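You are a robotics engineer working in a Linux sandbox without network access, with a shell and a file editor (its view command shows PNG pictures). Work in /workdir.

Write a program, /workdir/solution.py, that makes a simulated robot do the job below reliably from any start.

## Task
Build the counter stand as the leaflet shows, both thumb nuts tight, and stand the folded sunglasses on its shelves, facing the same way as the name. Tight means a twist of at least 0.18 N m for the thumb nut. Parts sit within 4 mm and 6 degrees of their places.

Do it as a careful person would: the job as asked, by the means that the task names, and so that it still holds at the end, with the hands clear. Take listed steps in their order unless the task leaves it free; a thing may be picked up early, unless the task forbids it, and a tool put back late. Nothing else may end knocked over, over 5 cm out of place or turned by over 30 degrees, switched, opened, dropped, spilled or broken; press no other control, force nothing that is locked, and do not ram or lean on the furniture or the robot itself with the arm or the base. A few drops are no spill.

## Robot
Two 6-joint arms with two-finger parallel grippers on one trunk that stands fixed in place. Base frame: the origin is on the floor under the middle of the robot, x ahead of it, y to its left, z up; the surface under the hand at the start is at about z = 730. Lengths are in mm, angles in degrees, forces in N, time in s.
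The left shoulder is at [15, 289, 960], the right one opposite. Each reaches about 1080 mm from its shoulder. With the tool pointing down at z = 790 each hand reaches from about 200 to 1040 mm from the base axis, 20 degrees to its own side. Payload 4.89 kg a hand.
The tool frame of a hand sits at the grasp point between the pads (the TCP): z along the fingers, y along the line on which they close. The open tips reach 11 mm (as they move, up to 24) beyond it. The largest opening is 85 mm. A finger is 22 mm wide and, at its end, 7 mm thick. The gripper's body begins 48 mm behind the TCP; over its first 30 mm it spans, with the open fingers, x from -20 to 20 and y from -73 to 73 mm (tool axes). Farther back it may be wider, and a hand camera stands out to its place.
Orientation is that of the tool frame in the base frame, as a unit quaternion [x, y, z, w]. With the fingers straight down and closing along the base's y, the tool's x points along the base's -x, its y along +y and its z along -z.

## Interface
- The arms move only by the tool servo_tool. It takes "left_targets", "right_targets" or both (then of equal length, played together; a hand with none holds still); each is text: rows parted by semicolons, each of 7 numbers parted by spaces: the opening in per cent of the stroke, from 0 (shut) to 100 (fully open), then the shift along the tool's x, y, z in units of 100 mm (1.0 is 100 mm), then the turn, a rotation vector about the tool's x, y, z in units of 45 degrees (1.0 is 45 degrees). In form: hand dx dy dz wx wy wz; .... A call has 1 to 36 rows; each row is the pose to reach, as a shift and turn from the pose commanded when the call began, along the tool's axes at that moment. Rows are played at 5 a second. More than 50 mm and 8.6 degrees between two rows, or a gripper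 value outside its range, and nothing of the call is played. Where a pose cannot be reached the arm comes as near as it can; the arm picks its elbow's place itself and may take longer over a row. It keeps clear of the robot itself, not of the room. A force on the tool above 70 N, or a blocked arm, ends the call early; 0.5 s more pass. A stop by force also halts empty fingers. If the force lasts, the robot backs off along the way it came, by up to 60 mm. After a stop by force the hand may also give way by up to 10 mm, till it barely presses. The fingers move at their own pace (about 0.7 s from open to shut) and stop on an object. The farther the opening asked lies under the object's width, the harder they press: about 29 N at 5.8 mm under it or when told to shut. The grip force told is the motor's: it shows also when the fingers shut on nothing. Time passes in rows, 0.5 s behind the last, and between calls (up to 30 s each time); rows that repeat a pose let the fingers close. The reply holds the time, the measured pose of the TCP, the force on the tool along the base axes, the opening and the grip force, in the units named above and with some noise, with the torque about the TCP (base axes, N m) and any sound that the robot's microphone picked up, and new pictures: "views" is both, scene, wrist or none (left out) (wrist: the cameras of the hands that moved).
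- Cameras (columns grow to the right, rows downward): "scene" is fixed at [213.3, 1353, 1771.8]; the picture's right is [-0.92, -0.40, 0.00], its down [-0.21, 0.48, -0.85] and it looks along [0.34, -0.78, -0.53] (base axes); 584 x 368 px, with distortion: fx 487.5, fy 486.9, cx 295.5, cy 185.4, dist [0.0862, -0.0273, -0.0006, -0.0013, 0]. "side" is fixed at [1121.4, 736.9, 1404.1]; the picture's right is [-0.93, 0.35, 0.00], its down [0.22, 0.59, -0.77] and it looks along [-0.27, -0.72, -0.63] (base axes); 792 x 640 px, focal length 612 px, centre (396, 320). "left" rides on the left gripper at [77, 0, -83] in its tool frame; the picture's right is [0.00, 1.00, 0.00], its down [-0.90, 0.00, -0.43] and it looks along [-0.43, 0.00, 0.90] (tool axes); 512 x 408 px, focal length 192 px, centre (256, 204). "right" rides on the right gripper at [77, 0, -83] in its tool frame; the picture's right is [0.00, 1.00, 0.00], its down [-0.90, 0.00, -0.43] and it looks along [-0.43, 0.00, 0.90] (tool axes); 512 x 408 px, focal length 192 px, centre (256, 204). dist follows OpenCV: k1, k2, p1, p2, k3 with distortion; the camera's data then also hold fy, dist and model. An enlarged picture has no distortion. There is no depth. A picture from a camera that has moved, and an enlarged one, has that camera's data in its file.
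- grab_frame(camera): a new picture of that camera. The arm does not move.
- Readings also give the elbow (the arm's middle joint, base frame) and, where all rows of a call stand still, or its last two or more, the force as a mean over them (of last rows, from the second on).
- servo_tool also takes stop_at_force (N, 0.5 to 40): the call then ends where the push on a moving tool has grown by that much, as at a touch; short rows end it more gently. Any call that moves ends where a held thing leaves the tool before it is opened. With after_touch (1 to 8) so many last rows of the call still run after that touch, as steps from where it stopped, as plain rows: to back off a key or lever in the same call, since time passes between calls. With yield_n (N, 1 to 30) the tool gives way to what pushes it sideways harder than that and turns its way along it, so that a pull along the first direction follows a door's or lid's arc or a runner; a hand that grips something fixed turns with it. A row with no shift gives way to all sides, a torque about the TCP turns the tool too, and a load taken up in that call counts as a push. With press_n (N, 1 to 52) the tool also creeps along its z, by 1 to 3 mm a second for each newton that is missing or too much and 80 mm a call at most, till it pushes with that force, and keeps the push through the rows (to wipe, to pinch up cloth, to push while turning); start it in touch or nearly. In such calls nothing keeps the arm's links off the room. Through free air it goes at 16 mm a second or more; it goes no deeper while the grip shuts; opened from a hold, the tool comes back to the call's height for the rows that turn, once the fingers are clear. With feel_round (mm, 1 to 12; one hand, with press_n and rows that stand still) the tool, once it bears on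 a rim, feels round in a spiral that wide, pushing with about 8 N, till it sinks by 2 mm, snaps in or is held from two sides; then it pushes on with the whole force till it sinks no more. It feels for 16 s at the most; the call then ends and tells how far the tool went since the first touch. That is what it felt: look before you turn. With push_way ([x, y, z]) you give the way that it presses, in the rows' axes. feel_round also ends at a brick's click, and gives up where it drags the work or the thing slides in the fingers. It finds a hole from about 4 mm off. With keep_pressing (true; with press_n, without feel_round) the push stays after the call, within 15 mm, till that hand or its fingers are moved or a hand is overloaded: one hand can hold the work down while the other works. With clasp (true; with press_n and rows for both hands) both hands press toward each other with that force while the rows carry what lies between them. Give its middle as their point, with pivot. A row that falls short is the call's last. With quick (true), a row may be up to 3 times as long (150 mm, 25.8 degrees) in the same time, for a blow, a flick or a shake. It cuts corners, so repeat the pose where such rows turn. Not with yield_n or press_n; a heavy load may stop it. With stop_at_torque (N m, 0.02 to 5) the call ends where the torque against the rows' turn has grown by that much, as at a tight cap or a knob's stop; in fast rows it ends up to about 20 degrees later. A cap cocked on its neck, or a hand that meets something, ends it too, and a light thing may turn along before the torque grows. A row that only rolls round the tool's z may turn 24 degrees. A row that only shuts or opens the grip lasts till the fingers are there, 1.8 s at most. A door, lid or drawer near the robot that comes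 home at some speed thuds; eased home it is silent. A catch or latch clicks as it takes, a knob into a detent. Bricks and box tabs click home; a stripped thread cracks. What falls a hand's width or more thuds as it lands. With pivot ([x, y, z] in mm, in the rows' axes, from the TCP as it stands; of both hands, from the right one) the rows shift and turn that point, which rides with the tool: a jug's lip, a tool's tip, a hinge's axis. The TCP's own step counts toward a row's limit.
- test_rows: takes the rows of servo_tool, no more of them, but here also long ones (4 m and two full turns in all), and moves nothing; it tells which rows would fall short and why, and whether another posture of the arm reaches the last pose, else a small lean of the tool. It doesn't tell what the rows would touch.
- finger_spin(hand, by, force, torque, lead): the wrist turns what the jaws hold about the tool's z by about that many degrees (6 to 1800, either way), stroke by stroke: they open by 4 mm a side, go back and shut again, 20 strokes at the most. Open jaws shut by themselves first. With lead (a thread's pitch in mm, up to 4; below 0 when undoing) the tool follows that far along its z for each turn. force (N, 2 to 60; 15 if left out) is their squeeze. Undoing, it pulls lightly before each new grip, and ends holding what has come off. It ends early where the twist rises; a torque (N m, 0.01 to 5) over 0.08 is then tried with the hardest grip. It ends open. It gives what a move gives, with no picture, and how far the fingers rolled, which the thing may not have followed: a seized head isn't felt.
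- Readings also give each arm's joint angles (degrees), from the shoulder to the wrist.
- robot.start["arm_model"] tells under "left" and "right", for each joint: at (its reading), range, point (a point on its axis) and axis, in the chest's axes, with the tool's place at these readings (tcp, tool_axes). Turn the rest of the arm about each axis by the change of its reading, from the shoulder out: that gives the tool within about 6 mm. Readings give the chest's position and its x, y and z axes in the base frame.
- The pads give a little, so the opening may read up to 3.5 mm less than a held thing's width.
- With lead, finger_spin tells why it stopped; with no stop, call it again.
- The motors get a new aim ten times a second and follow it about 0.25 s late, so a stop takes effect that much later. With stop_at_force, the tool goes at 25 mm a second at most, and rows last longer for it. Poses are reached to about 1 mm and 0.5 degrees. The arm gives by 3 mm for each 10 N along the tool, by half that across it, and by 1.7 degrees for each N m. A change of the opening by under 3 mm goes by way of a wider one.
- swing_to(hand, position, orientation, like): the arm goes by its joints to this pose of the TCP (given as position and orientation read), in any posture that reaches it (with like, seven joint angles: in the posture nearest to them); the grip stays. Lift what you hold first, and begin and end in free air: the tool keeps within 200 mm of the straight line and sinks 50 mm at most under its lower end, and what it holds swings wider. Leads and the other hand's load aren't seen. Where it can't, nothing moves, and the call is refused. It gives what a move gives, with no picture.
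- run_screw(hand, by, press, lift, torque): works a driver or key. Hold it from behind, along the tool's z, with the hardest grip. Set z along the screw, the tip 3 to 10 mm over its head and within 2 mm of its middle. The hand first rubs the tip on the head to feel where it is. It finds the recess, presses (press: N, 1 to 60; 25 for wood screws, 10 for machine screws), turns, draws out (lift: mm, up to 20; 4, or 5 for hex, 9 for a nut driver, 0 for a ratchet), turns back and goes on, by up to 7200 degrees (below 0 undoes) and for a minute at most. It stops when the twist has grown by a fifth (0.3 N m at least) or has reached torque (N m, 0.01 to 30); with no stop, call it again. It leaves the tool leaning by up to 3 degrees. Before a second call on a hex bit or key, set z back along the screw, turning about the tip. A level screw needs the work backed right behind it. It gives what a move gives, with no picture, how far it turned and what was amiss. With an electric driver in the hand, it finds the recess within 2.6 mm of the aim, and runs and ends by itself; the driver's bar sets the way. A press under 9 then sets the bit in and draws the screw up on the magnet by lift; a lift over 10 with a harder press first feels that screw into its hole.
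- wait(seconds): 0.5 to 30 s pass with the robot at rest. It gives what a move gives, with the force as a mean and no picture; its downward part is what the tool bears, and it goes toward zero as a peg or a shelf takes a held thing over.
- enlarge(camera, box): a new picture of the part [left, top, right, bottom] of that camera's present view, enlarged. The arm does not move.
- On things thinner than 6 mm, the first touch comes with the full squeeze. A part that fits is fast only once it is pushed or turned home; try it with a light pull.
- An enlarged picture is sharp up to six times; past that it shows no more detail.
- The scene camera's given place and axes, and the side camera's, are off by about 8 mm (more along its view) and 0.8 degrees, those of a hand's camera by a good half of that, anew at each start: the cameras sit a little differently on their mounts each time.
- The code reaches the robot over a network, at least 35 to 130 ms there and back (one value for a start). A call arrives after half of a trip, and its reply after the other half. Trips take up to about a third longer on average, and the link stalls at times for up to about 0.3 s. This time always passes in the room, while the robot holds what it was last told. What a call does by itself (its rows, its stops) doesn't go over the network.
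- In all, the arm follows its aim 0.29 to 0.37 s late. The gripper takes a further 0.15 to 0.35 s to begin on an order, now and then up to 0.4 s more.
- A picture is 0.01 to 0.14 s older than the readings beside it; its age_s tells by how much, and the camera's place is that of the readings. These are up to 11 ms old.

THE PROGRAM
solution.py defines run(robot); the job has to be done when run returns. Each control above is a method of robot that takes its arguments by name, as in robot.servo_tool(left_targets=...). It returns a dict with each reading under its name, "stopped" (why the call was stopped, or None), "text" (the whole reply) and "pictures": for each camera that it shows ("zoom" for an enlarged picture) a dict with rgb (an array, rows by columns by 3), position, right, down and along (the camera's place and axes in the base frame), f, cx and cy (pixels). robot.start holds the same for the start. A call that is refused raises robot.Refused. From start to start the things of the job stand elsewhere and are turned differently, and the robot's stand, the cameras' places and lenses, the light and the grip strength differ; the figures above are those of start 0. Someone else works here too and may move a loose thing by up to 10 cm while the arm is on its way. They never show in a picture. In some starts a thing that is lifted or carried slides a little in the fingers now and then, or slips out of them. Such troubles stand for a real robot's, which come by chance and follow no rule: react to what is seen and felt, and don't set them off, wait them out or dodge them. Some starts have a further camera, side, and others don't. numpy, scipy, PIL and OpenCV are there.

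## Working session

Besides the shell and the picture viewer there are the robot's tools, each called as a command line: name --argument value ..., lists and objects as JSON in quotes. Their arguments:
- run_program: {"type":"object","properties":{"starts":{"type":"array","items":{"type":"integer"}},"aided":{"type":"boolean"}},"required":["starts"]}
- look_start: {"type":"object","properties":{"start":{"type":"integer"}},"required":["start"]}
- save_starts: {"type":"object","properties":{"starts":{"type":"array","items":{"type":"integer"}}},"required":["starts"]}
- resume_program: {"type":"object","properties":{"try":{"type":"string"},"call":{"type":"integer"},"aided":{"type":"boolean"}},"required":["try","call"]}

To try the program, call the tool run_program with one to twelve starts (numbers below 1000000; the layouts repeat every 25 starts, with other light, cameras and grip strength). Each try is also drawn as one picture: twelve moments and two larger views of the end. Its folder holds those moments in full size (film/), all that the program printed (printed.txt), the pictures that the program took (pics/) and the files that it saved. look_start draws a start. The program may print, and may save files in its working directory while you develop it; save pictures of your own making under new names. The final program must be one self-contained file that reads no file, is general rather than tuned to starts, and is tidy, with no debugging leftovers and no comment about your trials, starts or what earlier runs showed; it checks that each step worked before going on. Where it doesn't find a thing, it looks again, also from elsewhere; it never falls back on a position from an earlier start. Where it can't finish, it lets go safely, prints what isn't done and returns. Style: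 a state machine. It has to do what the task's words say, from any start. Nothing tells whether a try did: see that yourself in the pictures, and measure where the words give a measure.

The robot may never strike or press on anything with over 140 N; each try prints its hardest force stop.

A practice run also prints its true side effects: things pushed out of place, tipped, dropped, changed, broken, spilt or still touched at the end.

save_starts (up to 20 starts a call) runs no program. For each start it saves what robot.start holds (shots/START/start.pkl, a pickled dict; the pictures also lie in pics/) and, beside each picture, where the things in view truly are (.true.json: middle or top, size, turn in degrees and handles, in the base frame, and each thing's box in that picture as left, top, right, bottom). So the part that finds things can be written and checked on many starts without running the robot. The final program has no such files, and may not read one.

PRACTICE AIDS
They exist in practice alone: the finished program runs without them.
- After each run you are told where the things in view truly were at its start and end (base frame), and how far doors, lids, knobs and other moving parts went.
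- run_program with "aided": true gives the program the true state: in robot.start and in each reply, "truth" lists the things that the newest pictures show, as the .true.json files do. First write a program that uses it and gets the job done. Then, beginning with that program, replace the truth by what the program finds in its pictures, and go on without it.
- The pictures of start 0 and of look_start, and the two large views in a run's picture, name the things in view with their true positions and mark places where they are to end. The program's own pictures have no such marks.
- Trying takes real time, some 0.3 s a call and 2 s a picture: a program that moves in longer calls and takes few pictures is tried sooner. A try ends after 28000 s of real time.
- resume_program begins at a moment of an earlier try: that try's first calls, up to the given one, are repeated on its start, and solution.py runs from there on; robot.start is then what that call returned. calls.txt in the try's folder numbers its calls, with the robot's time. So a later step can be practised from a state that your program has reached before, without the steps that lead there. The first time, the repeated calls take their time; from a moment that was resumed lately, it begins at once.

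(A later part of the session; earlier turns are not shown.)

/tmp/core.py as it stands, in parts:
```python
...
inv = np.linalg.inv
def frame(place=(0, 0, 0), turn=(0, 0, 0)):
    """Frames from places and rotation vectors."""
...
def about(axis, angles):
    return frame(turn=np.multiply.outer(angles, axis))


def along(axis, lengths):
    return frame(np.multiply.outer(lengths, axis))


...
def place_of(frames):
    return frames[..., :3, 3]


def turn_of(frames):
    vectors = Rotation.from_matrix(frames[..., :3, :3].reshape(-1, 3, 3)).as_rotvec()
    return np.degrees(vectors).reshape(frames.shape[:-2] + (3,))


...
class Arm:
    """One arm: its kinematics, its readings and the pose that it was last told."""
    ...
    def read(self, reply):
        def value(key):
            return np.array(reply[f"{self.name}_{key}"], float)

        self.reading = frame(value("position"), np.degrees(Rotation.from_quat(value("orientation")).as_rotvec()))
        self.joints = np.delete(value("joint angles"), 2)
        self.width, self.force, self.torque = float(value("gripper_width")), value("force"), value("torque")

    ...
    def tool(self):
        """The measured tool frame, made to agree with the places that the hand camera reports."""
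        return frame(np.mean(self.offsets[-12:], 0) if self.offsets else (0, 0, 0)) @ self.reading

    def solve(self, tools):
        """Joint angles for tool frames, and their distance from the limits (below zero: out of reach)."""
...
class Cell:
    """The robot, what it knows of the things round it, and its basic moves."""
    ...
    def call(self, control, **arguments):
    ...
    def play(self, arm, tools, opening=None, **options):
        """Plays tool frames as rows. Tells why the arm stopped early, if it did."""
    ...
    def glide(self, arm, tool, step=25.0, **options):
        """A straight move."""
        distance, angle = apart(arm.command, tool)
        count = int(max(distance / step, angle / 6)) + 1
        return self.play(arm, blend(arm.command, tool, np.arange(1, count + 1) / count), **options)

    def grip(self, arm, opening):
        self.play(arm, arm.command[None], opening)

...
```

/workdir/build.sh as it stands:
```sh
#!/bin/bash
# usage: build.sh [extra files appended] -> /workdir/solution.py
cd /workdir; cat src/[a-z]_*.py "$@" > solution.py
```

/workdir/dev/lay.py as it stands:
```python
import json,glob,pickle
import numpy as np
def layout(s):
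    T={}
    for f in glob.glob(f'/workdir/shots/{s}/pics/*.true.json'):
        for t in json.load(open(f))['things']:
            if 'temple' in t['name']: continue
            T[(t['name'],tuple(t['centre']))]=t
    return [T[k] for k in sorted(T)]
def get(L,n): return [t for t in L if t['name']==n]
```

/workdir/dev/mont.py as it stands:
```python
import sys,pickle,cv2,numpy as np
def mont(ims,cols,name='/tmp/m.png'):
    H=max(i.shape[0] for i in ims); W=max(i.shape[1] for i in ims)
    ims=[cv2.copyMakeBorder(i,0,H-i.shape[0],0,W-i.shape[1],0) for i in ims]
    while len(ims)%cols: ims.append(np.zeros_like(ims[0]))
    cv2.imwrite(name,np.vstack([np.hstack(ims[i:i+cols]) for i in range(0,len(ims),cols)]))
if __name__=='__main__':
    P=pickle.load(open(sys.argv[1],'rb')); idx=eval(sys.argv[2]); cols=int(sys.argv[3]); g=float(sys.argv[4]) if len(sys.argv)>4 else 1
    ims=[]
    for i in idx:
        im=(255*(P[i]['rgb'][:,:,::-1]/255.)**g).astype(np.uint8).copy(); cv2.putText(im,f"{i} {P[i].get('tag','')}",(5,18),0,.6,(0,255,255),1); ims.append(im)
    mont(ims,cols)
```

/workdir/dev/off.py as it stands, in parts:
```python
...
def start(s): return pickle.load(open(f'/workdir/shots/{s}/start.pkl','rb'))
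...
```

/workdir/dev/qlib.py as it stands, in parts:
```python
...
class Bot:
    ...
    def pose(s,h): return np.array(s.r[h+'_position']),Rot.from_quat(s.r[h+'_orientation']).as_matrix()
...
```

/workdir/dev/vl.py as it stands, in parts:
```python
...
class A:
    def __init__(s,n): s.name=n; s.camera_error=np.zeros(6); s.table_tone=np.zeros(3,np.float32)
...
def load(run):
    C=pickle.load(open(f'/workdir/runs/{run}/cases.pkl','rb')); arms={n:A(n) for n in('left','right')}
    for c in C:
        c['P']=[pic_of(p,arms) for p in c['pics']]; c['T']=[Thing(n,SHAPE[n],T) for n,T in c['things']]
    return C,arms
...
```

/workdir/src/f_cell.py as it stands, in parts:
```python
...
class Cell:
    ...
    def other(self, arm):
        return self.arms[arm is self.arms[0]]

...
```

```bash
cd /workdir; cat src/e_plan.py src/f_cell.py
```

```text
# ---------------------------------------------------------------------------- planning

STAND_OFF = 85.0
HOVER = 7.0


class Trouble(Exception):
    """Something did not go as planned."""


class NoWay(Trouble):
    """The arm can't get there."""


@functools.cache
def hand_boxes(opening):
    """The gripper, with a margin round all but its pads."""
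    boxes = gripper_boxes(opening)
    return np.concatenate([boxes[:2], grown(boxes[2:], 3)])


def hands_of(grips, opened=False, releasing=False):
    return np.array([hand_boxes(grip.opening(releasing) if opened else grip.width) for grip in grips])


def visit_costs(arm, poses, grips, obstacles, rise, releasing=False):
    """What it costs the arm to take a part from, or leave it at, each pose by each grip (inf: it can't)."""
    tools = poses[:, None] @ tools_of(grips)
    shut, opened = hands_of(grips), hands_of(grips, True, releasing)
    stages = [(tools, shut), (along(Z, rise) @ tools, shut)]
    stages += [(tools @ along(Z, -back), opened) for back in (0, 25, 55, STAND_OFF)]
    joints, margins = arm.solve(np.array([stage for stage, _ in stages]))
    margin = np.where(np.ptp(joints[..., 5], axis=0) < 90, margins.min(0), -1)
    room = np.where(margin > 0, 10.0, -1.0)
    for (_, hands), stage in zip(stages, joints):
        live = np.nonzero(room > 1.2)
        if len(live[0]):
            room[live] = np.minimum(room[live], clearance(arm.boxes(stage[live], hands[live[1]]), obstacles, 10))
    lean = np.degrees(np.arccos(np.clip(-tools[..., 2, 2], -1, 1)))
    costs = 0.6 * (lean / 60) ** 2 + 1.5 * np.maximum(0, 1 - margin / 20) ** 2 + 0.5 * (1 - room / 10) ** 2
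    return np.where(room > 1.2, costs, np.inf)


def joint_path(arm, corners, spacing=10.0):
    """Joint angles along straight legs in joint space, about `spacing` of hand travel apart."""
    path = [corners[:1]]
    for start, end in zip(corners, corners[1:]):
        travel = np.radians(np.abs(end - start)) @ (900, 900, 550, 350, 300, 150)
        path.append(np.linspace(start, end, int(travel / spacing / 2) + 2)[1:])
    return np.concatenate(path)


def route(arm, start, goal, hand, obstacles, table):
    """A free way in joint space, and the room along it: out into free air, across, and in again."""
    low_things = np.concatenate([obstacles, [box((500, 1500), 1200, (0, table + 45))]])

    def ways_out(joints, wanted):
        tool = arm.links(joints)[0]
        inward = unit((arm.base - place_of(tool)) * (1, 1, 0))
        shifts = np.array([up * Z + back * inward for up in (0, 30, 70, 120, 180, 250) for back in (0, 30, 80, 160)])
        ends, margins = arm.solve(np.concatenate([frame(shifts) @ tool, tool @ along(Z, [-50, -110])]))
        costs = np.r_[length(shifts), 50, 110]
        usable = (margins > -2) & (np.abs(ends[:, 5] - joints[5]) < 90)
        usable[usable] = clearance(arm.boxes(ends[usable], hand), low_things, wanted) >= wanted
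        least = min(clearance(arm.boxes(joints, hand), obstacles, wanted) - 2, wanted - 2)
        return [(cost, end) for cost, end in zip(costs[usable], ends[usable])
                if clearance(arm.boxes(joint_path(arm, np.array([joints, end])), hand), obstacles, wanted).min() > least]

    def free(corners, wanted):
        path = joint_path(arm, np.array(corners), 20)
        return clearance(arm.boxes(path, hand), low_things, wanted).min() > wanted - 3

    for wanted in (35, 18, 8):
        pairs = sorted(itertools.product(ways_out(start, wanted), ways_out(goal, wanted)), key=lambda p: p[0][0] + p[1][0])
        trials = [[first, last] for (_, first), (_, last) in pairs[:100:3] + pairs[100::12]]
        trials += [[first, (first + last) / 2 + (0, -up, bend, bend - up, 0, 0), last]
                   for up, bend in ((15, 0), (30, 10), (45, 35)) for (_, first), (_, last) in pairs[::max(1, len(pairs) // 6)]]
        for corners in trials:
            if (np.array(corners) < JOINT_HIGH + 2).all() and free(corners, wanted):
                path = joint_path(arm, np.array([start, *corners, goal]), 4)
                return path, clearance(arm.boxes(path, hand), obstacles, 35)
    raise NoWay(f"the {arm.name} arm finds no free way")


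def viewpoints(arm, target, points, obstacles, screens, slants, distances, prefer=None):
    """Tool frames from which the arm's camera sees the points round `target`, the best first."""
    options = np.array(list(itertools.product(range(0, 360, 20), slants, distances, range(0, 360, 45))), float)
    heading, slant, distance, roll = options.T
    rays = frame(target) @ about(Z, heading) @ about(Y, 180 - slant)
    cameras = rays @ along(Z, -distance) @ about(Z, roll) @ about(X, -12)
    tools = cameras @ inv(CAMERA_MOUNT)
    joints, margins = arm.solve(tools)
    live = (margins > 6) & (tools[:, 2, 2] < 0.1)
    live[live] = clearance(arm.boxes(joints[live], hand_boxes(STROKE)), obstacles, 40) >= 40
    tools, joints, eyes = tools[live], joints[live], place_of(cameras[live])
    spots, index = np.unique(eyes.round(1), axis=0, return_inverse=True)
    unseen = hidden(spots, points, screens, 3).mean(1)[index]
    costs = 6 * unseen + np.abs(joints - arm.joints).max(1) / 200 + np.maximum(0, 1 - margins[live] / 25)
    costs += (distance[live] - distances[0]) / 300 + np.abs(slant[live] - slants[0]) / 50
    if prefer:
        costs += prefer(unit(target - eyes))
    return tools[np.argsort(costs)]


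@dataclass(eq=False)
class Plan:
    """How a part gets on: who holds it and how, and to which pose it goes for what."""
    cost: float
    arm: Arm
    grip: Grip
    action: str
    pose: np.ndarray
    next_grip: Grip = None


def cheapest(grips, costs, count):
    order = [i for i in np.argsort(costs)[:count] if np.isfinite(costs[i])]
    return [grips[i] for i in order], costs[order]


def spread(grips, costs, count):
    """Cheap grips that differ from one another."""
    grips, costs = cheapest(grips, costs, len(grips))
    tools, chosen = tools_of(grips), []
    handicap = np.zeros(len(grips))
    for _ in range(min(count, len(grips))):
        chosen.append(np.argmin(costs + handicap))
        distance, angle = apart(tools[chosen[-1]], tools)
        handicap = np.maximum(handicap, 1.5 * np.exp(-distance / 40 - angle / 30))
        handicap[chosen] = np.inf
    return [grips[i] for i in chosen], costs[chosen]


class Planner:
    """Finds the way of one thing to its seat: straight, from hand to hand, or by way of the table."""

    def __init__(self, cell, thing, step):
        self.cell, self.thing, self.step, self.shape = cell, thing, step, thing.shape
        self.obstacles = cell.obstacles(thing)
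        self.seats = cell.foot.pose @ step.seat @ self.shape.turns
        if self.shape is MIRROR:
            self.seats = np.concatenate(along(Z, [0, 8, 16, 24, 32])[:, None] @ self.seats)
        self.drops = self.seats[:, 2, 3] - self.seats[0, 2, 3]

    def seating(self, arm, grips):
        """The cost of seating the thing by each grip, and the seat that goes with it."""
        costs = np.concatenate([
            visit_costs(arm, self.seats[self.drops == drop], grips, self.obstacles, self.step.entry + HOVER - drop, True)
            + drop / 3 for drop in np.unique(self.drops)])
        costs[:, [grip.askew for grip in grips]] = np.inf
        return costs.min(0) + [grip.cost for grip in grips], self.seats[costs.argmin(0)]

    def endings(self):
        """For each arm, good grips by which it can seat the thing, with their costs."""
        return {arm: spread(self.shape.grips, self.seating(arm, self.shape.grips)[0], 24) for arm in self.cell.arms}

    def picks(self, grips):
        if self.shape is NUT:
            grips = [replace(grip, tool=turn @ grip.tool) for turn in self.shape.turns for grip in grips]
        costs = {arm: visit_costs(arm, self.thing.pose[None], grips, self.obstacles, self.cell.rise(self.thing))[0]
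                 for arm in self.cell.arms}
        return {arm: cheapest(grips, costs[arm], len(grips)) for arm in costs if np.isfinite(costs[arm]).any()}

    def askew_grips(self):
        """Grips turned off the part's faces, for what is too far away to take squarely."""
        grips = []
        for grip in self.shape.grips:
            closing = (self.thing.pose @ grip.tool)[:3, 1]
            axes = [Z] + [unit(np.cross(Z, closing))] * (self.shape is BOARD)
            if (self.thing.pose @ grip.tool)[2, 2] < -0.4:
                for axis, angle in itertools.product(axes, (-32, -22, -12, 12, 22, 32)):
                    turn = frame(grip.spot, self.thing.pose[:3, :3].T @ axis * angle) @ frame(np.negative(grip.spot))
                    grips.append(replace(grip, tool=turn @ grip.tool, slack=16 + abs(angle) * 0.9, askew=True,
                                         cost=min(grip.cost, 0.6) + abs(angle) / 15))
        return self.shape.admitted(grips)

    def from_table(self):
        plan = self.onward(self.picks(self.shape.grips))
        if (plan is None or plan.cost > 6) and self.step.flat:
            plan = min(filter(None, [plan, self.by_table(self.picks(self.askew_grips()))]), key=lambda p: p.cost, default=None)
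        return plan

    def onward(self, holds):
        """The best plan from any of the holds: {arm: (grips, costs so far)}."""
        plans = []
        for arm, (grips, costs) in holds.items():
            ends, seats = self.seating(arm, grips)
            best = np.argmin(costs + ends)
            if np.isfinite(ends[best]):
                plans.append(Plan(costs[best] + ends[best], arm, grips[best], "seat", seats[best]))
        if min((plan.cost for plan in plans), default=np.inf) > 3:
            plans += filter(None, [self.by_table(holds) if self.step.flat else self.by_hand(holds)])
        return min(plans, key=lambda plan: plan.cost, default=None)

    def by_table(self, holds):
        spots = self.cell.free_spots(self.thing)
        if not len(spots) or not holds:
            return None
        onward = np.full(len(spots), np.inf)
        for arm, (grips, costs) in self.endings.items():
            if grips:
                onward = np.minimum(onward, (visit_costs(arm, spots, grips, self.obstacles, 20) + costs).min(1))
        plans = []
        for arm, (grips, costs) in holds.items():
            grips, costs = spread(grips, costs + [min(grip.cost, 0.6 + 3 * grip.askew) for grip in grips], 12)
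            total = visit_costs(arm, spots, grips, self.obstacles, 20, True) + costs + onward[:, None] + 1.5
            spot, grip = np.unravel_index(total.argmin(), total.shape)
            if np.isfinite(total.min()):
                plans.append(Plan(total.min(), arm, grips[grip], "put down", spots[spot]))
        return min(plans, key=lambda plan: plan.cost, default=None)

    def by_hand(self, holds):
        def sweep(grips):
            opened = hands_of(grips, True)
            return tools_of(grips)[:, None] @ np.concatenate([along(Z, -back) @ opened for back in (0, 25, 55)], 1)

        pairs = []
        for giver, (grips, costs) in holds.items():
            taker = self.cell.other(giver)
            grips, costs = spread(grips, costs + [grip.cost / 2 for grip in grips], 60)
            shut, swept = tools_of(grips)[:, None] @ hands_of(grips), sweep(grips)
            for end, end_cost in zip(*self.endings[taker]):
                room = np.minimum(clearance(shut, sweep([end])[0], 15),
                                  clearance(swept, end.tool @ hand_boxes(end.width), 15))
                pairs += [(cost + end_cost + 2 * (1 - gap / 15) ** 2, giver, grip, end)
                          for cost, gap, grip in zip(costs, room, grips) if gap > 4]
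        places = [(x, y, self.cell.table + z) for x, z in ((560, 230), (680, 300)) for y in (-120, 0, 120)]
        poses = (frame(places)[:, None] @ about(Z, np.arange(0, 360, 20)) @ frame(-self.shape.middle)).reshape(-1, 4, 4)
        poses = poses[clearance(poses[:, None] @ self.shape.hull, self.obstacles, 50) >= 50]
        plans = []
        for cost, giver, grip, end in sorted(pairs, key=lambda pair: pair[0])[:80:2]:
            taker = self.cell.other(giver)
            costs = (visit_costs(giver, poses, [grip], self.obstacles, 0) + visit_costs(taker, poses, [end], self.obstacles, 0))[:, 0]
            for index in np.argsort(costs)[:min(4, np.isfinite(costs).sum())]:
                backs = along(Z, [0, -STAND_OFF])
                first, second = (arm.boxes(arm.solve(poses[index] @ hold.tool @ backs)[0], hand_boxes(hold.opening()))
                                 for arm, hold in ((giver, grip), (taker, end)))
                if min(clearance(a[:, :6], np.concatenate(b), 40).min() for a, b in ((first, second), (second, first))) >= 40:
                    plans.append(Plan(cost + costs[index] / 2 + 1.5, giver, grip, "hand over", poses[index], end))
                    break
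            if len(plans) >= 5:
                break
        return min(plans, key=lambda plan: plan.cost, default=None)


# ---------------------------------------------------------------------------- the robot in its cell

STRAIGHT_DOWN = about(Y, 180)


class Cell:
    """The robot, what it knows of the things round it, and its basic moves."""

    def __init__(self, robot):
        self.robot = robot
        self.arms = [Arm("left", robot.start), Arm("right", robot.start)]
        self.table = 730.0
        self.things = []
        self.table_outline = None

    def named(self, name):
        return [thing for thing in self.things if thing.name == name]

    @property
    def foot(self):
        return self.named("foot")[0]

    def other(self, arm):
        return self.arms[arm is self.arms[0]]

    def obstacles(self, *without):
        room = [box((450, 1600), 1200, (self.table - 100, self.table)), TRUNK]
        return np.concatenate([room] + [thing.hull for thing in self.things if thing not in without])

    def rise(self, thing):
        """How far a thing must be lifted straight up to come free."""
        return 26.0 if thing.name in ("short post", "long post", "upright", "mirror") else 15.0

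    def free_spots(self, thing, count=120):
        """Poses on the table at which the thing can be put down with room round it."""
        grid = [(x, y, self.table) for x in range(640, 900, 30) for y in range(-560, 500, 30)]
        grid = [p for p in grid if cv2.pointPolygonTest(self.table_outline, p[:2], True) > 30]
        poses = (frame(grid)[:, None] @ about(Z, np.arange(0, 360, 20)) @ frame(-thing.shape.middle * (1, 1, 0))).reshape(-1, 4, 4)
        bounds = box(*zip(thing.shape.corners.min(0), thing.shape.corners.max(0)))
        room = clearance(poses[:, None] @ bounds, self.obstacles(thing)[2:], 70)
        order = np.argsort(-room + 0.05 * np.abs(poses[:, 0, 3] - 740) + np.random.default_rng(0).uniform(0, 20, len(poses)))
        return poses[order[room[order] > 20][:count]]

    def call(self, control, **arguments):
        reply = getattr(self.robot, control)(**arguments)
        for arm in self.arms:
            if f"{arm.name}_position" in reply:
                arm.read(reply)
                if arm.load:
                    arm.load.pose = arm.tool @ inv(arm.grip.tool)
        return reply

    def play(self, arm, tools, opening=None, **options):
        """Plays tool frames as rows. Tells why the arm stopped early, if it did."""
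        if opening is not None:
            arm.opening = opening
        while len(tools):
            steps = inv(arm.command) @ tools
            wide = np.nonzero(length(turn_of(steps)) > 160)[0]
            count = min([36, len(tools), *wide[:1]])
            rows = np.column_stack([np.full(count, arm.opening / STROKE * 100),
                                    place_of(steps[:count]) / 100, turn_of(steps[:count]) / 45])
            text = "; ".join(" ".join(f"{value:.6f}" for value in row) for row in rows)
            stopped = self.call("servo_tool", **{f"{arm.name}_targets": text}, **options)["stopped"]
            if stopped or "press_n" in options:
                arm.command = arm.tool
                return stopped
            arm.command, tools = tools[count - 1], tools[count:]
        return None

    def glide(self, arm, tool, step=25.0, **options):
        """A straight move."""
        distance, angle = apart(arm.command, tool)
        count = int(max(distance / step, angle / 6)) + 1
        return self.play(arm, blend(arm.command, tool, np.arange(1, count + 1) / count), **options)

    def grip(self, arm, opening):
        self.play(arm, arm.command[None], opening)

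    def settle(self, arm, tool, within=0.4, tries=4):
        """Goes to a tool frame close by in free air, and trims the pose till it reads right."""
        for _ in range(tries):
            arm.command = blend(arm.command, arm.tool, 0.7)
            if self.glide(arm, tool, 12):
                raise Trouble(f"the {arm.name} hand met something")
            distance, angle = apart(arm.tool, tool)
            if distance < within and angle < within * 0.7:
                break

    def travel(self, arm, tool, opening=None):
        """Takes the arm, and what it holds, through free air to a tool frame."""
        (start, goal), (_, margin) = arm.solve(np.array([arm.command, tool]))
        if margin < -3:
            raise NoWay(f"the {arm.name} arm can't reach the pose")
        if arm.load:
            hand = np.concatenate([hand_boxes(arm.grip.width), inv(arm.grip.tool) @ arm.load.shape.hull])
        else:
            hand = hand_boxes(arm.opening)
            hand = hand if opening is None else np.concatenate([hand, hand_boxes(opening)])
        obstacles = np.concatenate([self.obstacles(arm.load), grown(self.other(arm).body(), 5)])
        path, room = route(arm, start, goal, hand, obstacles, self.table)
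        tools = arm.links(path)[0]
        distance, angle = apart(tools[:-1], tools[1:])
        pace = np.clip(np.minimum(room[:-1], room[1:]) / 30, 0.3, 1)
        effort = np.r_[0, np.cumsum(np.maximum(distance / 46, angle / 8) / pace + 1e-6)]
        marks = np.linspace(0, effort[-1], int(effort[-1]) + 2)[1:]
        rows = arm.links(np.column_stack([np.interp(marks, effort, joint) for joint in path.T]))[0]
        stopped = self.play(arm, np.concatenate([rows, [tool]]), opening)
        missed = apart(arm.tool, tool)[0]
        arm.command = blend(arm.command, arm.tool, 0.6 if missed < 6 else 1)
        if stopped or missed > 12:
            raise Trouble(f"the {arm.name} arm did not arrive: {stopped}")

    def park(self, arm):
        home = frame((arm.base[0] + 380, arm.base[1] + 60 * arm.side, self.table + 330)) @ STRAIGHT_DOWN
        if apart(arm.tool, home)[0] > 20:
            self.travel(arm, home, STROKE)

    def look(self, arm, points, margin=0.12):
        """A picture of the arm's camera, enlarged to what it takes to show the points."""
        local = carry(inv(arm.tool @ CAMERA_MOUNT), points)
        pixels = np.clip(FOCAL * local[:, :2] / np.maximum(local[:, 2:], 1) + FRAME_SIZE / 2, 0, FRAME_SIZE)
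        share = np.clip((np.ptp(pixels, axis=0) / FRAME_SIZE).max() * (1 + 2 * margin), 1 / 6, 1)
        half = FRAME_SIZE * share / 2
        middle = np.clip((pixels.min(0) + pixels.max(0)) / 2, half, FRAME_SIZE - half)
        reply = self.call("enlarge", camera=arm.name, box=[round(v) for v in (*(middle - half), *(middle + half))])
        screens = np.concatenate([arm.body()[6:-3], self.other(arm).body()])
        picture = Picture(reply["pictures"]["zoom"], arm, screens)
        arm.offsets.append(place_of(picture.tool) - place_of(arm.reading))
        return picture

    def observe(self, arm, points, slants=(15, 0, 30, 45), distances=(280, 350, 450), prefer=None, avoid=()):
        """Takes the arm's empty hand to where its camera sees the points."""
        obstacles = np.concatenate([self.obstacles(), self.other(arm).body(), *avoid])
        screens = np.concatenate([self.other(arm).body()] + [t.pose @ t.shape.solids for t in self.things])
        for tool in viewpoints(arm, points.mean(0), points, obstacles, screens, slants, distances, prefer)[:40:8]:
            try:
                self.travel(arm, tool, STROKE)
                return True
            except NoWay:
                continue
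        return False
```

```bash
cd /workdir; cat dev/aid1.py; cat dev/vl.py; cat dev/off.py
```

```text
import pickle,time,traceback
np.set_printoptions(precision=1,suppress=True,linewidth=170)
SH={'concrete foot':FOOT,'drilled block':BLOCK,'grooved upright':UPRIGHT,'long maple post':LONG_POST,'short maple post':SHORT_POST,'mirror panel':MIRROR,'name board':BOARD,'sample sunglasses':GLASSES,'small shelf':SHELF,'thumb nut':NUT}
NM={'concrete foot':'foot','drilled block':'block','grooved upright':'upright','long maple post':'long post','short maple post':'short post','mirror panel':'mirror','name board':'board','small shelf':'shelf','thumb nut':'nut'}
def tname(t): return NM.get(t['name']) or ('orange glasses' if t['size'][2]==44 else 'white glasses')
def tpose(t):
    T=frame(np.array(t['centre'])-Z*t['size'][2]/2,[0,0,t['yaw']])
    if t['tilt']<1: T[2,3]=t['foot_top_z'][0]
    return T@frame((0,21,0)) if 'shelf' in t['name'] else T
class Dev(Cell):
    truth=[]; cases=[]; t=0
    def call(self,control,**a):
        r=super().call(control,**a); self.last=r; self.t=r.get('t',self.t)
        if r.get('pictures') and r.get('truth') is not None: self.truth=[t for t in r['truth'] if t['name'] in SH]
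        if r.get('stopped'): print('      stop:',r['stopped'][:150])
        if 'sound' in r['text'] or 'heard' in r['text']: print('      SOUND',[l for l in r['text'].split('\n') if 'sound' in l or 'heard' in l])
        return r
    def case(self,kind,pics,thing=None,**kw):
        self.cases.append(dict(kind=kind,thing=self.things.index(thing) if thing else None,things=[(t.name,t.pose.copy()) for t in self.things],truth=self.truth,
            pics=[dict(png=cv2.imencode('.png',p.rgb)[1],arm=p.arm.name,screens=p.screens,mount=p.mount,focal=p.focal,centre=p.centre) for p in pics],**kw))
    def true_of(self,thing):
        c=[t for t in self.truth if tname(t)==thing.name]
        return min(c,key=lambda t:length(place_of(tpose(t))-place_of(thing.pose))) if c else None
    def report(self,thing,tag,ref=None):
        t=self.true_of(thing); ref=thing.pose if ref is None else ref
        if t is None: print('   ',tag,'not in truth'); return
        d=inv(ref)@tpose(t); print('   ',tag,'truth-belief',place_of(d),'yaw %.0f tilt %d'%(turn_of(d)[2],t['tilt']))
def cube(p,r): return p+np.array(list(itertools.product((-r,r),repeat=3)))
def run(robot):
    c=Dev(robot)
    try: job(c)
    except Exception: print(traceback.format_exc()[-900:])
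    pickle.dump(c.cases,open('cases.pkl','wb'))
def job(c):
    L,R=c.arms; pics=[]; seen={}
    for arm,ys in ((R,(-480,-200)),(L,(330,60))):
        for y in ys:
            for x,pitch in ((700,26),(760,53)):
                cam=frame((x,y,1200))@about(Y,180-pitch)@about(Z,90)
                c.travel(arm,cam@inv(CAMERA_MOUNT),STROKE)
                pics.append(c.look(arm,carry(cam,np.array([[-.72,-.97,1],[.72,.17,1]])*100),0))
                for t in c.truth: seen[t['name'],tuple(t['centre'])]=t
        c.park(arm)
    c.truth=list(seen.values()); c.things=[Thing(tname(t),SH[t['name']],tpose(t)) for t in c.truth]
    c.table_outline=cv2.convexHull(np.concatenate([carry(t.pose,t.shape.corners) for t in c.things])[:,:2].astype(np.float32))
    c.things.append(Thing('easel',EASEL,frame((1020,265,730),(0,0,-92))))
    c.case('survey',pics)
    holes=carry(c.foot.pose,np.c_[FOOT_HOLES,[36]*4]); pics=[]
    for arm in c.arms:
        for k,(sl,d) in enumerate((((10,0,20),(220,280)),((40,30),(260,330)),((40,30),(260,330)))):
            ob=np.concatenate([c.obstacles(),c.other(arm).body()]); sc=np.concatenate([t.pose@t.shape.solids for t in c.things])
            T=viewpoints(arm,holes.mean(0),holes,ob,sc,sl,d); T=T[:len(T)//3]
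            prev=np.array([p.tool for p in pics if p.arm is arm]+[STRAIGHT_DOWN])
            T=T[np.argmax(np.minimum(apart(T[:,None],prev)[1].min(1),100)-np.arange(len(T))/len(T)*40)]
            c.travel(arm,T,STROKE); pics.append(c.look(arm,carry(c.foot.pose,FOOT.corners*(.8,1,1))))
        c.park(arm)
    c.case('calibrate',pics,c.foot)
    done=[]
    for st in STEPS:
        for leg in range(4):
            ps=[(Planner(c,th,st).from_table(),th) for th in c.named(st.name) if th not in done]
            p,th=min(ps,key=lambda x:x[0].cost if x[0] else 999); arm=p.arm
            print('t=%.0f'%c.t,st.name,arm.name,p.action,'cost %.1f'%p.cost,'askew'*p.grip.askew,'spot',p.grip.spot,'w',p.grip.width,'lean %.0f'%np.degrees(np.arccos(-(th.pose@p.grip.tool)[2,2])))
            c.park(c.other(arm))
            c.travel(arm,th.pose@p.grip.tool@along(Z,-STAND_OFF),p.grip.opening())
            pic=c.look(arm,carry(th.pose,th.shape.corners),.25); c.case('pick',[pic],th)
            t=c.true_of(th); moved=length(place_of(tpose(t))-place_of(th.pose)) if t else 0
            if t: th.pose=tpose(t)
            if moved>6: print('    MOVED',moved,t); continue
            tool=th.pose@p.grip.tool
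            c.settle(arm,tool@along(Z,-STAND_OFF),1.5,1)
            if c.glide(arm,tool@along(Z,-22),stop_at_force=8): raise Trouble('approach')
            c.settle(arm,tool@along(Z,-20),.7,2)
            if c.glide(arm,tool,stop_at_force=8): raise Trouble('approach')
            c.grip(arm,p.grip.width-3 if 'glasses' in st.name else 0)
            print('    shut: w',arm.width,'F',arm.force,'grip',c.last[arm.name+'_finger_force'],'off',place_of(inv(tool)@arm.tool))
            g=replace(p.grip,tool=p.grip.tool.copy()); g.tool[:3,3]+=g.tool[:3,:3]@(place_of(inv(tool)@arm.tool)*(1,0,1))
            arm.load,arm.grip=th,g
            c.glide(arm,along(Z,c.rise(th))@arm.command,10); print('    lifted: w',arm.width,'F',arm.force)
            p=Planner(c,th,st).onward({arm:([g],np.zeros(1))})
            if p.action=='put down':
                tool=p.pose@g.tool; c.travel(arm,along(Z,20)@tool)
                pic=c.look(arm,carry(th.pose,th.shape.corners),.2); c.case('held',[pic],th,grip=g.tool); c.report(th,'over table')
                c.glide(arm,along(Z,-6)@tool,stop_at_force=3); print('    down at',(arm.tool-tool)[2,3])
                release(c,arm); continue
            if p.action=='hand over':
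                tk=c.other(arm); c.travel(arm,p.pose@g.tool); tool=th.pose@p.next_grip.tool
                c.travel(tk,tool@along(Z,-STAND_OFF),p.next_grip.opening())
                pics=[c.look(a,carry(th.pose,th.shape.corners),.15) for a in(arm,tk)]; c.case('hand',pics,th,grip=g.tool); c.report(th,'hand over')
                c.settle(tk,tool@along(Z,-STAND_OFF),1.5,1); c.glide(tk,tool@along(Z,-26),stop_at_force=6); c.settle(tk,tool@along(Z,-24)); c.glide(tk,tool,stop_at_force=5)
                c.grip(tk,0); print('    both hold',arm.force,tk.force,tk.width)
                g=replace(p.next_grip,tool=p.next_grip.tool.copy()); g.tool[:3,3]+=g.tool[:3,:3]@(place_of(inv(tool)@tk.tool)*(1,0,1))
                tk.load,tk.grip=th,g; release(c,arm); c.park(arm); arm=tk
                p=Planner(c,th,st).onward({arm:([g],np.zeros(1))}); assert p.action=='seat'
            seat=c.foot.pose@st.seat; tool=p.pose@g.tool; drop=(p.pose-seat)[2,3]; hover=along(Z,st.entry+HOVER-drop)@tool
            c.travel(arm,hover); print('    hover: w',arm.width)
            ob=c.other(arm); mate=place_of(seat)+Z*st.entry
            pts=np.concatenate([carry(th.pose,th.shape.corners),cube(mate,25)])
            key=np.concatenate([carry(th.pose,th.shape.corners),carry(seat,cube(Z*st.entry,12))]); own=unit(mate-place_of(arm.tool@CAMERA_MOUNT))
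            sweep=[arm.boxes(arm.solve(T)[0],hand_boxes(g.opening())) for T in(tool,tool@along(Z,-STAND_OFF))]
            front=c.foot.pose[:3,1]
            ok=c.observe(ob,key,(62,50,75),(330,420,520),lambda w:np.abs(w@own)+(1.5*(1-np.abs(w@front)) if st.name in('mirror','board') or 'glasses' in st.name else 0),sweep)
            c.settle(arm,hover)
            pics=[c.look(arm,pts,.1)]+([c.look(ob,pts,.1)] if ok else []); c.case('hover',pics,th,grip=g.tool,step=STEPS.index(st)); c.report(th,'hover')
            for a in range(3):
                c.glide(arm,along(Z,-3)@tool,stop_at_force=3 if 'glasses' in st.name else 6); h=(arm.tool-tool)[2,3]
                print('    lowered to %.1f'%h,'F',arm.force,'lat',place_of(arm.tool-tool)[:2])
                if h<1.5 or 'glasses' in st.name: break
                c.play(arm,np.array([arm.command]*2),press_n=8,feel_round=3,push_way=list(arm.command[:3,:3].T@-Z)); h=(arm.tool-tool)[2,3]
                print('    felt to %.1f'%h,'lat',place_of(arm.tool-tool)[:2],c.last.get(arm.name+'_mean force'))
                if h<1.5 or st.name=='nut': break
            if st.name=='nut':
                for k in range(6):
                    t0=c.t; r=c.call('finger_spin',hand=arm.name,by=1800,force=15,torque=.25,lead=1.0)
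                    print('    spin %.0fs'%(c.t-t0),'h %.1f'%(arm.tool-tool)[2,3],'w',arm.width,[l for l in r['text'].split('\n') if not l.startswith(('left_','right_','chest','t:'))])
                    arm.command=arm.tool; arm.opening=arm.width
                    if 'tight' in r['text'] or 'twist' in r['text'] or r['stopped']: break
            release(c,arm)
            pics=[c.look(arm,pts-Z*st.entry,.1)]+([c.look(ob,pts-Z*st.entry,.1)] if ok else []); c.case('seated',pics,th,step=STEPS.index(st)); c.report(th,'SEATED',seat)
            th.pose=p.pose@along(Z,-drop); done.append(th); break
    for a in c.arms: c.park(a)
    print('END t',c.t)
def release(c,arm):
    g=arm.grip; arm.load=None; c.grip(arm,g.opening(True)); arm.grip=None
    c.glide(arm,arm.command@along(Z,-STAND_OFF),20)
from off import *
import types
from mont import mont
SHAPE={'foot':FOOT,'block':BLOCK,'upright':UPRIGHT,'long post':LONG_POST,'short post':SHORT_POST,'mirror':MIRROR,'board':BOARD,'shelf':SHELF,'nut':NUT,'orange glasses':ORANGE_GLASSES,'white glasses':WHITE_GLASSES,'easel':EASEL}
class A:
    def __init__(s,n): s.name=n; s.camera_error=np.zeros(6); s.table_tone=np.zeros(3,np.float32)
def pic_of(p,arms):
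    m=p['mount']; return Picture(dict(rgb=cv2.imdecode(p['png'],1),position=m[:3,3],right=m[:3,0],down=m[:3,1],along=m[:3,2],f=p['focal'],cx=p['centre'][0]+.5,cy=p['centre'][1]+.5),arms[p['arm']],p['screens'])
def load(run):
    C=pickle.load(open(f'/workdir/runs/{run}/cases.pkl','rb')); arms={n:A(n) for n in('left','right')}
    for c in C:
        c['P']=[pic_of(p,arms) for p in c['pics']]; c['T']=[Thing(n,SHAPE[n],T) for n,T in c['things']]
    return C,arms
def solids(T,*wo): return np.concatenate([np.zeros((0,4,4))]+[t.pose@t.shape.solids for t in T if t not in wo])
def draw(pic,items,k=1.0,g=.7,boxes=None,crop=None,label=None):
    im=cv2.resize((255*(pic.rgb[:,:,::-1]/255.)**g).astype(np.uint8),None,fx=k,fy=k,interpolation=cv2.INTER_CUBIC)
    for shape,pose,*col in items:
        w=showing(shape.edges,place_of(inv(pose)@pic.camera)); P=carry(pose,shape.edges[:,0])
        hid=hidden(place_of(pic.camera),P,np.concatenate([pose@shape.solids]+([pic.screens,boxes] if boxes is not None else [])))
        for u,ww in zip(((pic.project(P)+.5)*k-.5)[~hid],w[~hid]):
            if ww>0 and abs(u).max()<5000: cv2.circle(im,tuple(np.round(u*16).astype(int)),10,col[0] if col else ((0,255,0) if ww>.7 else (255,255,0)),-1,cv2.LINE_AA,4)
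    if crop:
        u=pic.project(carry(items[0][1],items[0][0].corners))*k; lo=np.clip(u.min(0)-crop,0,None).astype(int); hi=(u.max(0)+crop).astype(int); im=im[lo[1]:hi[1],lo[0]:hi[0]].copy()
    if label: cv2.putText(im,label,(3,14),0,.5,(0,255,255),1)
    return im
import os
def cal(run):
    C,arms=load(run); T=C[0]['T']; foot=[t for t in T if t.name=='foot'][0]
    f=f'/tmp/cal_{run}.pkl'
    for n,a in arms.items():
        P=[p for p in C[0]['P'] if p.arm is a]; v=[]
        for p in P:
            u=p.project(np.array([(x,y,730) for x in range(640,1000,10) for y in range(-500,400,10)],float)); u=u[p.within(u)]
            v.append(sample(p.tone,u[None])[0])
        v=np.concatenate(v); a.table_tone=(np.median(v-v[:,1:2],0)+np.median(v[:,1])).astype(np.float32)
    if not os.path.exists(f):
        g=Guess(FOOT,foot.pose,foot.pose,np.array([10,10,1,.05,.05,3.]))
        r=g.polish(C[1]['P']+C[0]['P'],solids(T,foot),np.zeros(6),(12,12,8,8,5,3,2,1.5,1,1),list(arms.values()))
        pickle.dump((r.pose,{n:a.camera_error for n,a in arms.items()}),open(f,'wb'))
    pose,E=pickle.load(open(f,'rb'))
    for n,a in arms.items(): a.camera_error=E[n]
    for c in C:
        for t in c['T']:
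            if t.name=='foot': t.pose=pose
    return C,arms
def rect(pic,pose,axes,rng,k=5,g=.7):
    # rectified view on a plane of the part: origin o, axes a,b
    o,a,b=axes; U,V=np.meshgrid(np.arange(rng[0],rng[1],1/k),np.arange(rng[3],rng[2],-1/k))
    im=sample(pic.rgb,pic.project(carry(pose,np.array(o)+U[...,None]*a+V[...,None]*b)))
    im=(255*(im[:,:,::-1]/255.)**g).astype(np.uint8).copy()
    for u in range(int(np.ceil(rng[0]/10))*10,rng[1],10):
        for v in range(int(np.ceil(rng[2]/10))*10,rng[3],10): cv2.circle(im,(int((u-rng[0])*k),int((rng[3]-v)*k)),2 if u==0 or v==0 else 1,(0,255,0),-1)
    return im
def old(s):
    P,T=pickle.load(open(f'/workdir/runs/009_start{s}/survey.pkl','rb')); arms={n:A(n) for n in('left','right')}
    return [Picture(p,arms[p['hand']],np.zeros((0,4,4))) for p in P],from_truth(T)
def err(T,name,pose):
    c=[t for t in T if t.name==name]
    if not c: return '?'
    t=min(c,key=lambda t:length(place_of(t.pose)-place_of(pose))); d=inv(t.pose)@pose; return '%5.1f %5.1f %4.1f|%6.1f'%(*place_of(d),turn_of(d)[2])
def fs(f): return 'q%.2f a%.2f s%.1f n%d'%(f.quality,f.agreement,f.sight,f.support)
import sys,pickle,time,glob,importlib; sys.path[:0]=['/tmp','/workdir/dev']
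import subprocess; subprocess.run('cat /workdir/src/[a-z]_*.py > /tmp/core.py',shell=True)
t0=time.time()
from core import *
print('import %.1f'%(time.time()-t0))
import core
from lay import layout,get
np.set_printoptions(precision=2,suppress=True,linewidth=170)
def tpose(t):
    T=frame([*t['centre'][:2],t['foot_top_z'][0]],[0,0,t['yaw']])
    return T@frame((0,21,0)) if 'shelf' in t['name'] else T
SH={'concrete foot':FOOT,'drilled block':BLOCK,'grooved upright':UPRIGHT,'long maple post':LONG_POST,'short maple post':SHORT_POST,'mirror panel':MIRROR,'name board':BOARD,'sample sunglasses':WHITE_GLASSES,'small shelf':SHELF,'thumb nut':NUT}
NM={'concrete foot':'foot','drilled block':'block','grooved upright':'upright','long maple post':'long post','short maple post':'short post','mirror panel':'mirror','name board':'board','small shelf':'shelf','thumb nut':'nut'}
def from_truth(L):
    return [Thing(NM.get(t['name']) or ('orange glasses' if t['size'][2]==44 else 'white glasses'),SH[t['name']],tpose(t)) for t in L if t['name'] in SH]
def things(s):
    W=from_truth(layout(s))
    if not any(t.name=='block' for t in W):
        lp=[t for t in W if t.name=='long post'][0]; W.append(Thing('block',BLOCK,lp.pose@frame((-45,71.5,-6))))
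    return W
def start(s): return pickle.load(open(f'/workdir/shots/{s}/start.pkl','rb'))
if __name__=='__main__':
    for n in 'FOOT BLOCK SHORT_POST LONG_POST UPRIGHT SHELF NUT MIRROR BOARD WHITE_GLASSES EASEL'.split():
        S=getattr(core,n); print(n,len(S.edges),len(S.faces),len(S.grips))
    for s in range(25):
        W=things(s); print(s,len(W),' '.join('%s(%d,%d|%d)'%(t.name[:3],*t.pose[:2,3],turn_of(t.pose)[2]) for t in W if t.name in('foot','block','board','shelf','nut','orange glasses','white glasses')))
```

```bash
cd /workdir; sed -n 138,152p runs/010_start2/calls.txt | cut -c1-220; echo; sed -n 145,156p runs/010_start6/calls.txt | cut -c1-220; grep -n -A14 " nut " runs/010_start2/printed.txt | cut -c1-330 | head -50; python -c "
import pickle
for s in (2,6):
    S=pickle.load(open(f'shots/{s}/start.pkl','rb')); print(S['chest position'],S['arm_model']['left']['point'][0],S['arm_model']['right']['point'][0], list(S.keys()))"
```

```text
138 247.2 s servo_tool
139 248.1 s servo_tool
140 249.0 s servo_tool
141 250.0 s servo_tool
142 250.1 s enlarge
143 250.2 s enlarge
144 251.6 s servo_tool
145 257.0 s servo_tool
146 325.7 s finger_spin
147 389.6 s finger_spin
148 416.0 s finger_spin
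149 417.6 s servo_tool
150 419.3 s servo_tool
151 419.5 s enlarge
152 419.6 s enlarge

145 285.2 s servo_tool
146 286.1 s servo_tool
147 286.2 s enlarge
148 286.2 s enlarge
149 287.7 s servo_tool
150 295.5 s servo_tool
151 350.1 s finger_spin
152 351.6 s servo_tool
153 353.3 s servo_tool
154 353.3 s enlarge
155 353.4 s enlarge
156 359.8 s servo_tool
37:t=219 nut right seat cost 0.4  spot (0, 0, 10.5) w 27.3 lean nan
38-    shut: w 26.0 F [0.2 0.7 0.3] grip 31.1 off [ 0.5 -0.   1. ]
39-    lifted: w 26.0 F [ 0.5  0.6 -0.8]
40-    hover: w 26.0
41-    hover truth-belief [-0.3 -0.1  0. ] yaw -10 tilt 1
42-      stop: stopped in row 1 (right hand): the force on the tool changed by as much as was asked; the commanded pose now lies on the row's line, as far along as t
43-    lowered to 11.4 F [-1.1 -0.2  1. ] lat [-0.4 -0.9]
44-      stop: stopped in row 2 (right hand): it sank and bears again, or is held from two sides; the commanded pose is now the measured one
45-    felt to 6.1 lat [ 2.  -0.1] [-1.08, -0.17, 6.17]
46-    spin 69s h 2.8 w 39.2 ['fingers rolled: 1180.0', 'strokes: 7']
47-    spin 64s h 1.4 w 40.2 ['fingers rolled: 900.0', 'strokes: 6']
48-      stop: the twist at the wrist rose to the torque asked for
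49-    spin 26s h 1.5 w 40.6 ['fingers rolled: 125.0', 'strokes: 3', 'stopped: the twist at the wrist rose to the torque asked for']
50-    SEATED truth-belief [-0.7 -0.3  0. ] yaw 56 tilt 1
51:t=419 nut right seat cost 0.9  spot (0, 0, 10.5) w 27.3 lean 0
52-    shut: w 26.2 F [ 0.6 -0.5 -0.3] grip 30.6 off [-1.3 -1.3 -1.1]
53-    lifted: w 26.2 F [-0.2  0.3  0. ]
54-    hover: w 26.2
55-    hover truth-belief [0.3 1.5 0.6] yaw 2 tilt 0
56-      stop: stopped in row 1 (right hand): the force on the tool changed by as much as was asked; the commanded pose now lies on the row's line, as far along as t
57-    lowered to 11.0 F [-0.7 -0.6  0.2] lat [0.6 0.5]
58-    felt to 10.7 lat [-1.1  1.5] [-0.54, -0.04, 7.45]
59-      stop: the grip shut on nothing
60-      SOUND ['heard: thud']
61-    spin 17s h 7.4 w 0.1 ['heard: thud', 'fingers rolled: 0.0', 'strokes: 0', 'stopped: the grip shut on nothing']
62-    SEATED truth-belief [-176.1   -1.6  -55. ] yaw 56 tilt 1
63-t=496 upright left seat cost 0.3  spot (0, 0, 162) w 18 lean 30
64-    shut: w 17.8 F [ 0.6 -0.1 -0.1] grip 30.7 off [ 0.6 -1.4  0.4]
65-    lifted: w 17.8 F [ 0.2  1.  -0.8]
[-0.0, -0.2, 960.0] [60.0, 420.0, 0.0] [60.0, -420.0, 0.0] ['stopped', 'text', 't', 'left_position', 'left_orientation', 'left_force', 'left_torque', 'left_gripper_width', 'left_finger_force', 'left_joint angles', 'left_elbow', 'right_position', 'right_orientation', 'right_force', 'right_torque', 'right_gripper_width', 'right_finger_force', 'right_joint angles', 'right_elbow', 'chest position', 'chest axes', 'pictures', 'arm_model']
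[0.1, 0.1, 960.0] [60.0, 420.0, 0.0] [60.0, -420.0, 0.0] ['stopped', 'text', 't', 'left_position', 'left_orientation', 'left_force', 'left_torque', 'left_gripper_width', 'left_finger_force', 'left_joint angles', 'left_elbow', 'right_position', 'right_orientation', 'right_force', 'right_torque', 'right_gripper_width', 'right_finger_force', 'right_joint angles', 'right_elbow', 'chest position', 'chest axes', 'pictures', 'arm_model']
```

```bash
cd /workdir; python - <<'E'
import sys; sys.path.insert(0,'dev')
from vl import *
for r in ('010_start2','010_start6'):
    C,_=load(r)
    c=[c for c in C if c['kind']=='hover' and c['step']==4][0]
    np.set_printoptions(precision=4)
    print(r,repr(place_of(c['grip'])),repr(turn_of(c['grip'])), c['T'][c['thing']].pose[:3,3])
E
grep -n -A10 " nut " runs/010_start6/printed.txt | cut -c1-200 | head -14; sed -i 's/^class Cell:/class Cell(Scene):/' src/f_cell.py; python - <<'E'
import re
s=open('/workdir/src/f_cell.py').read()
a=s.index('        self.robot = robot'); b=s.index('    def other(')
s=s[:a]+'''        super().__init__()
        self.robot = robot
        self.arms = [Arm("left", robot.start), Arm("right", robot.start)]

'''+s[b:]
open('/workdir/src/f_cell.py','w').write(s)
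E
```

```text
import 1.6
010_start2 array([-0.1143,  0.5008, 26.7201]) array([112.2282, 140.7297,   0.    ]) [ 860.7542 -158.2279  846.    ]
010_start6 array([-4.0411,  0.    , 32.6487]) array([  0., 170.,  -0.]) [891.3148 -38.0556 846.4734]
43:t=247 nut right seat cost 2.2  spot (0, 0, 10.5) w 27.3 lean 10
44-    shut: w 27.8 F [-0.3  1.2  0.5] grip 25.4 off [ 0.1  1.  -0.8]
45-    lifted: w 27.8 F [ 0.  -0.5 -0.8]
46-    hover: w 27.8
47-    hover truth-belief [ 2.   0.1 -0.5] yaw 1 tilt 0
48-      stop: stopped in row 1 (right hand): the force on the tool changed by as much as was asked; the commanded pose now lies on the row's line, as far along as t
49-    lowered to 11.2 F [ 0.4 -0.3  0.7] lat [ 0.4 -0. ]
50-      stop: stopped in row 2 (right hand): it sank and bears again, or is held from two sides; the commanded pose is now the measured one
51-    felt to 5.8 lat [-3.2  2.3] [0.72, -0.12, 6.74]
52-      stop: the grip shut on nothing
53-    spin 55s h 12.7 w 0.0 ['fingers rolled: 621.0', 'strokes: 5', 'stopped: the grip shut on nothing']
--
57:t=353 nut right seat cost 0.4  spot (0, 0, 10.5) w 27.3 lean nan
58-    shut: w 26.0 F [ 0.2 -0.9  0.3] grip 25.9 off [ 1.3 -0.7  1.7]
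```

```bash
cd /workdir; cat > dev/n1.py <<'E'
import pickle,time,traceback
np.set_printoptions(precision=2,suppress=True,linewidth=170)
def run(robot):
    S=dict(robot.start); S['arm_model']={'left':{'point':[[60,420,0]]},'right':{'point':[[60,-420,0]]}}; S['chest position']=[0,0,960]
    class R_:
        start=S
        def __getattr__(s,k): return getattr(robot,k)
    c=Cell(R_()); arm=c.arms[1]
    lean=np.degrees(np.arccos(-arm.tool[2,2])); print('lean',lean)
    g=frame((-4.04,0,32.65),(0,170,0)) if lean>5 else frame((0,0,26.7),(0,180,0))
    nut=arm.tool@inv(g); axis=frame(place_of(nut)); rel=inv(axis)@arm.tool; z0=arm.tool[2,3]
    def say(tag):
        F=arm.force; tq=arm.torque+np.cross((place_of(arm.tool)-place_of(axis))/1000,F)
        print('  %-6s w %.1f F'%(tag,arm.width),F,'tz %.3f / %.3f'%(arm.torque[2],tq[2]),'dz %.1f'%(arm.tool[2,3]-z0),'turn %.0f'%turn_of(inv(axis)@arm.tool@inv(rel))[2])
    def tools(angles,drop): return axis@along(Z,-drop)@about(Z,-np.array(angles,float))@rel
    ang=np.arange(-170,171,5); j,m=arm.solve(tools(ang,0*ang)); ok=(m>3)&(np.abs(j[:,5]-arm.joints[5]-0)<175)
    print(''.join('#' if o else '.' for o in ok))
    lo,hi=ang[ok].min(),ang[ok].max(); mid=(lo+hi)/2; lo,hi=max(lo,mid-75),min(hi,mid+75)
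    arm.opening=20; at=0; drop=0; total=0
    for k in range(16):
        if hi-at>20:
            a=np.linspace(at,hi,int((hi-at)/20)+2)[1:]; a=np.r_[a,a[-1]]
            st=c.play(arm,tools(a,drop+(a-at)/360),quick=True,stop_at_torque=.1)
            say('turned'); total+=hi-at; drop+=(hi-at)/360
            if st: print('STOP',k,total,st); break
        F=arm.force.copy()
        c.grip(arm,38)
        axis=frame(F*(.2,.2,0))@axis
        a=np.linspace(hi if k or hi>20 else 0,lo,8)[1:]; c.play(arm,tools(a,drop+0*a),quick=True); at=lo
        c.grip(arm,20); say('shut')
    for k in range(4):
        c.grip(arm,38); now=-turn_of(inv(axis)@arm.tool@inv(rel))[2]
        a=np.linspace(now,lo,8)[1:]; c.play(arm,tools(a,drop+0*a),quick=True); c.grip(arm,0); say('shut')
        a=np.linspace(lo,lo+90,31)[1:]; st=c.play(arm,tools(a,drop+0*a),stop_at_torque=.22); say('tight'); print(st)
        r=c.call('wait',seconds=.5); say('wait'); print([l for l in r['text'].split('\n') if 'mean' in l or 'heard' in l or l.startswith('t:')])
        if st and k: break
    c.grip(arm,45); c.glide(arm,arm.command@along(Z,-60))
E
./build.sh dev/n1.py
```

```text
(no output)
```

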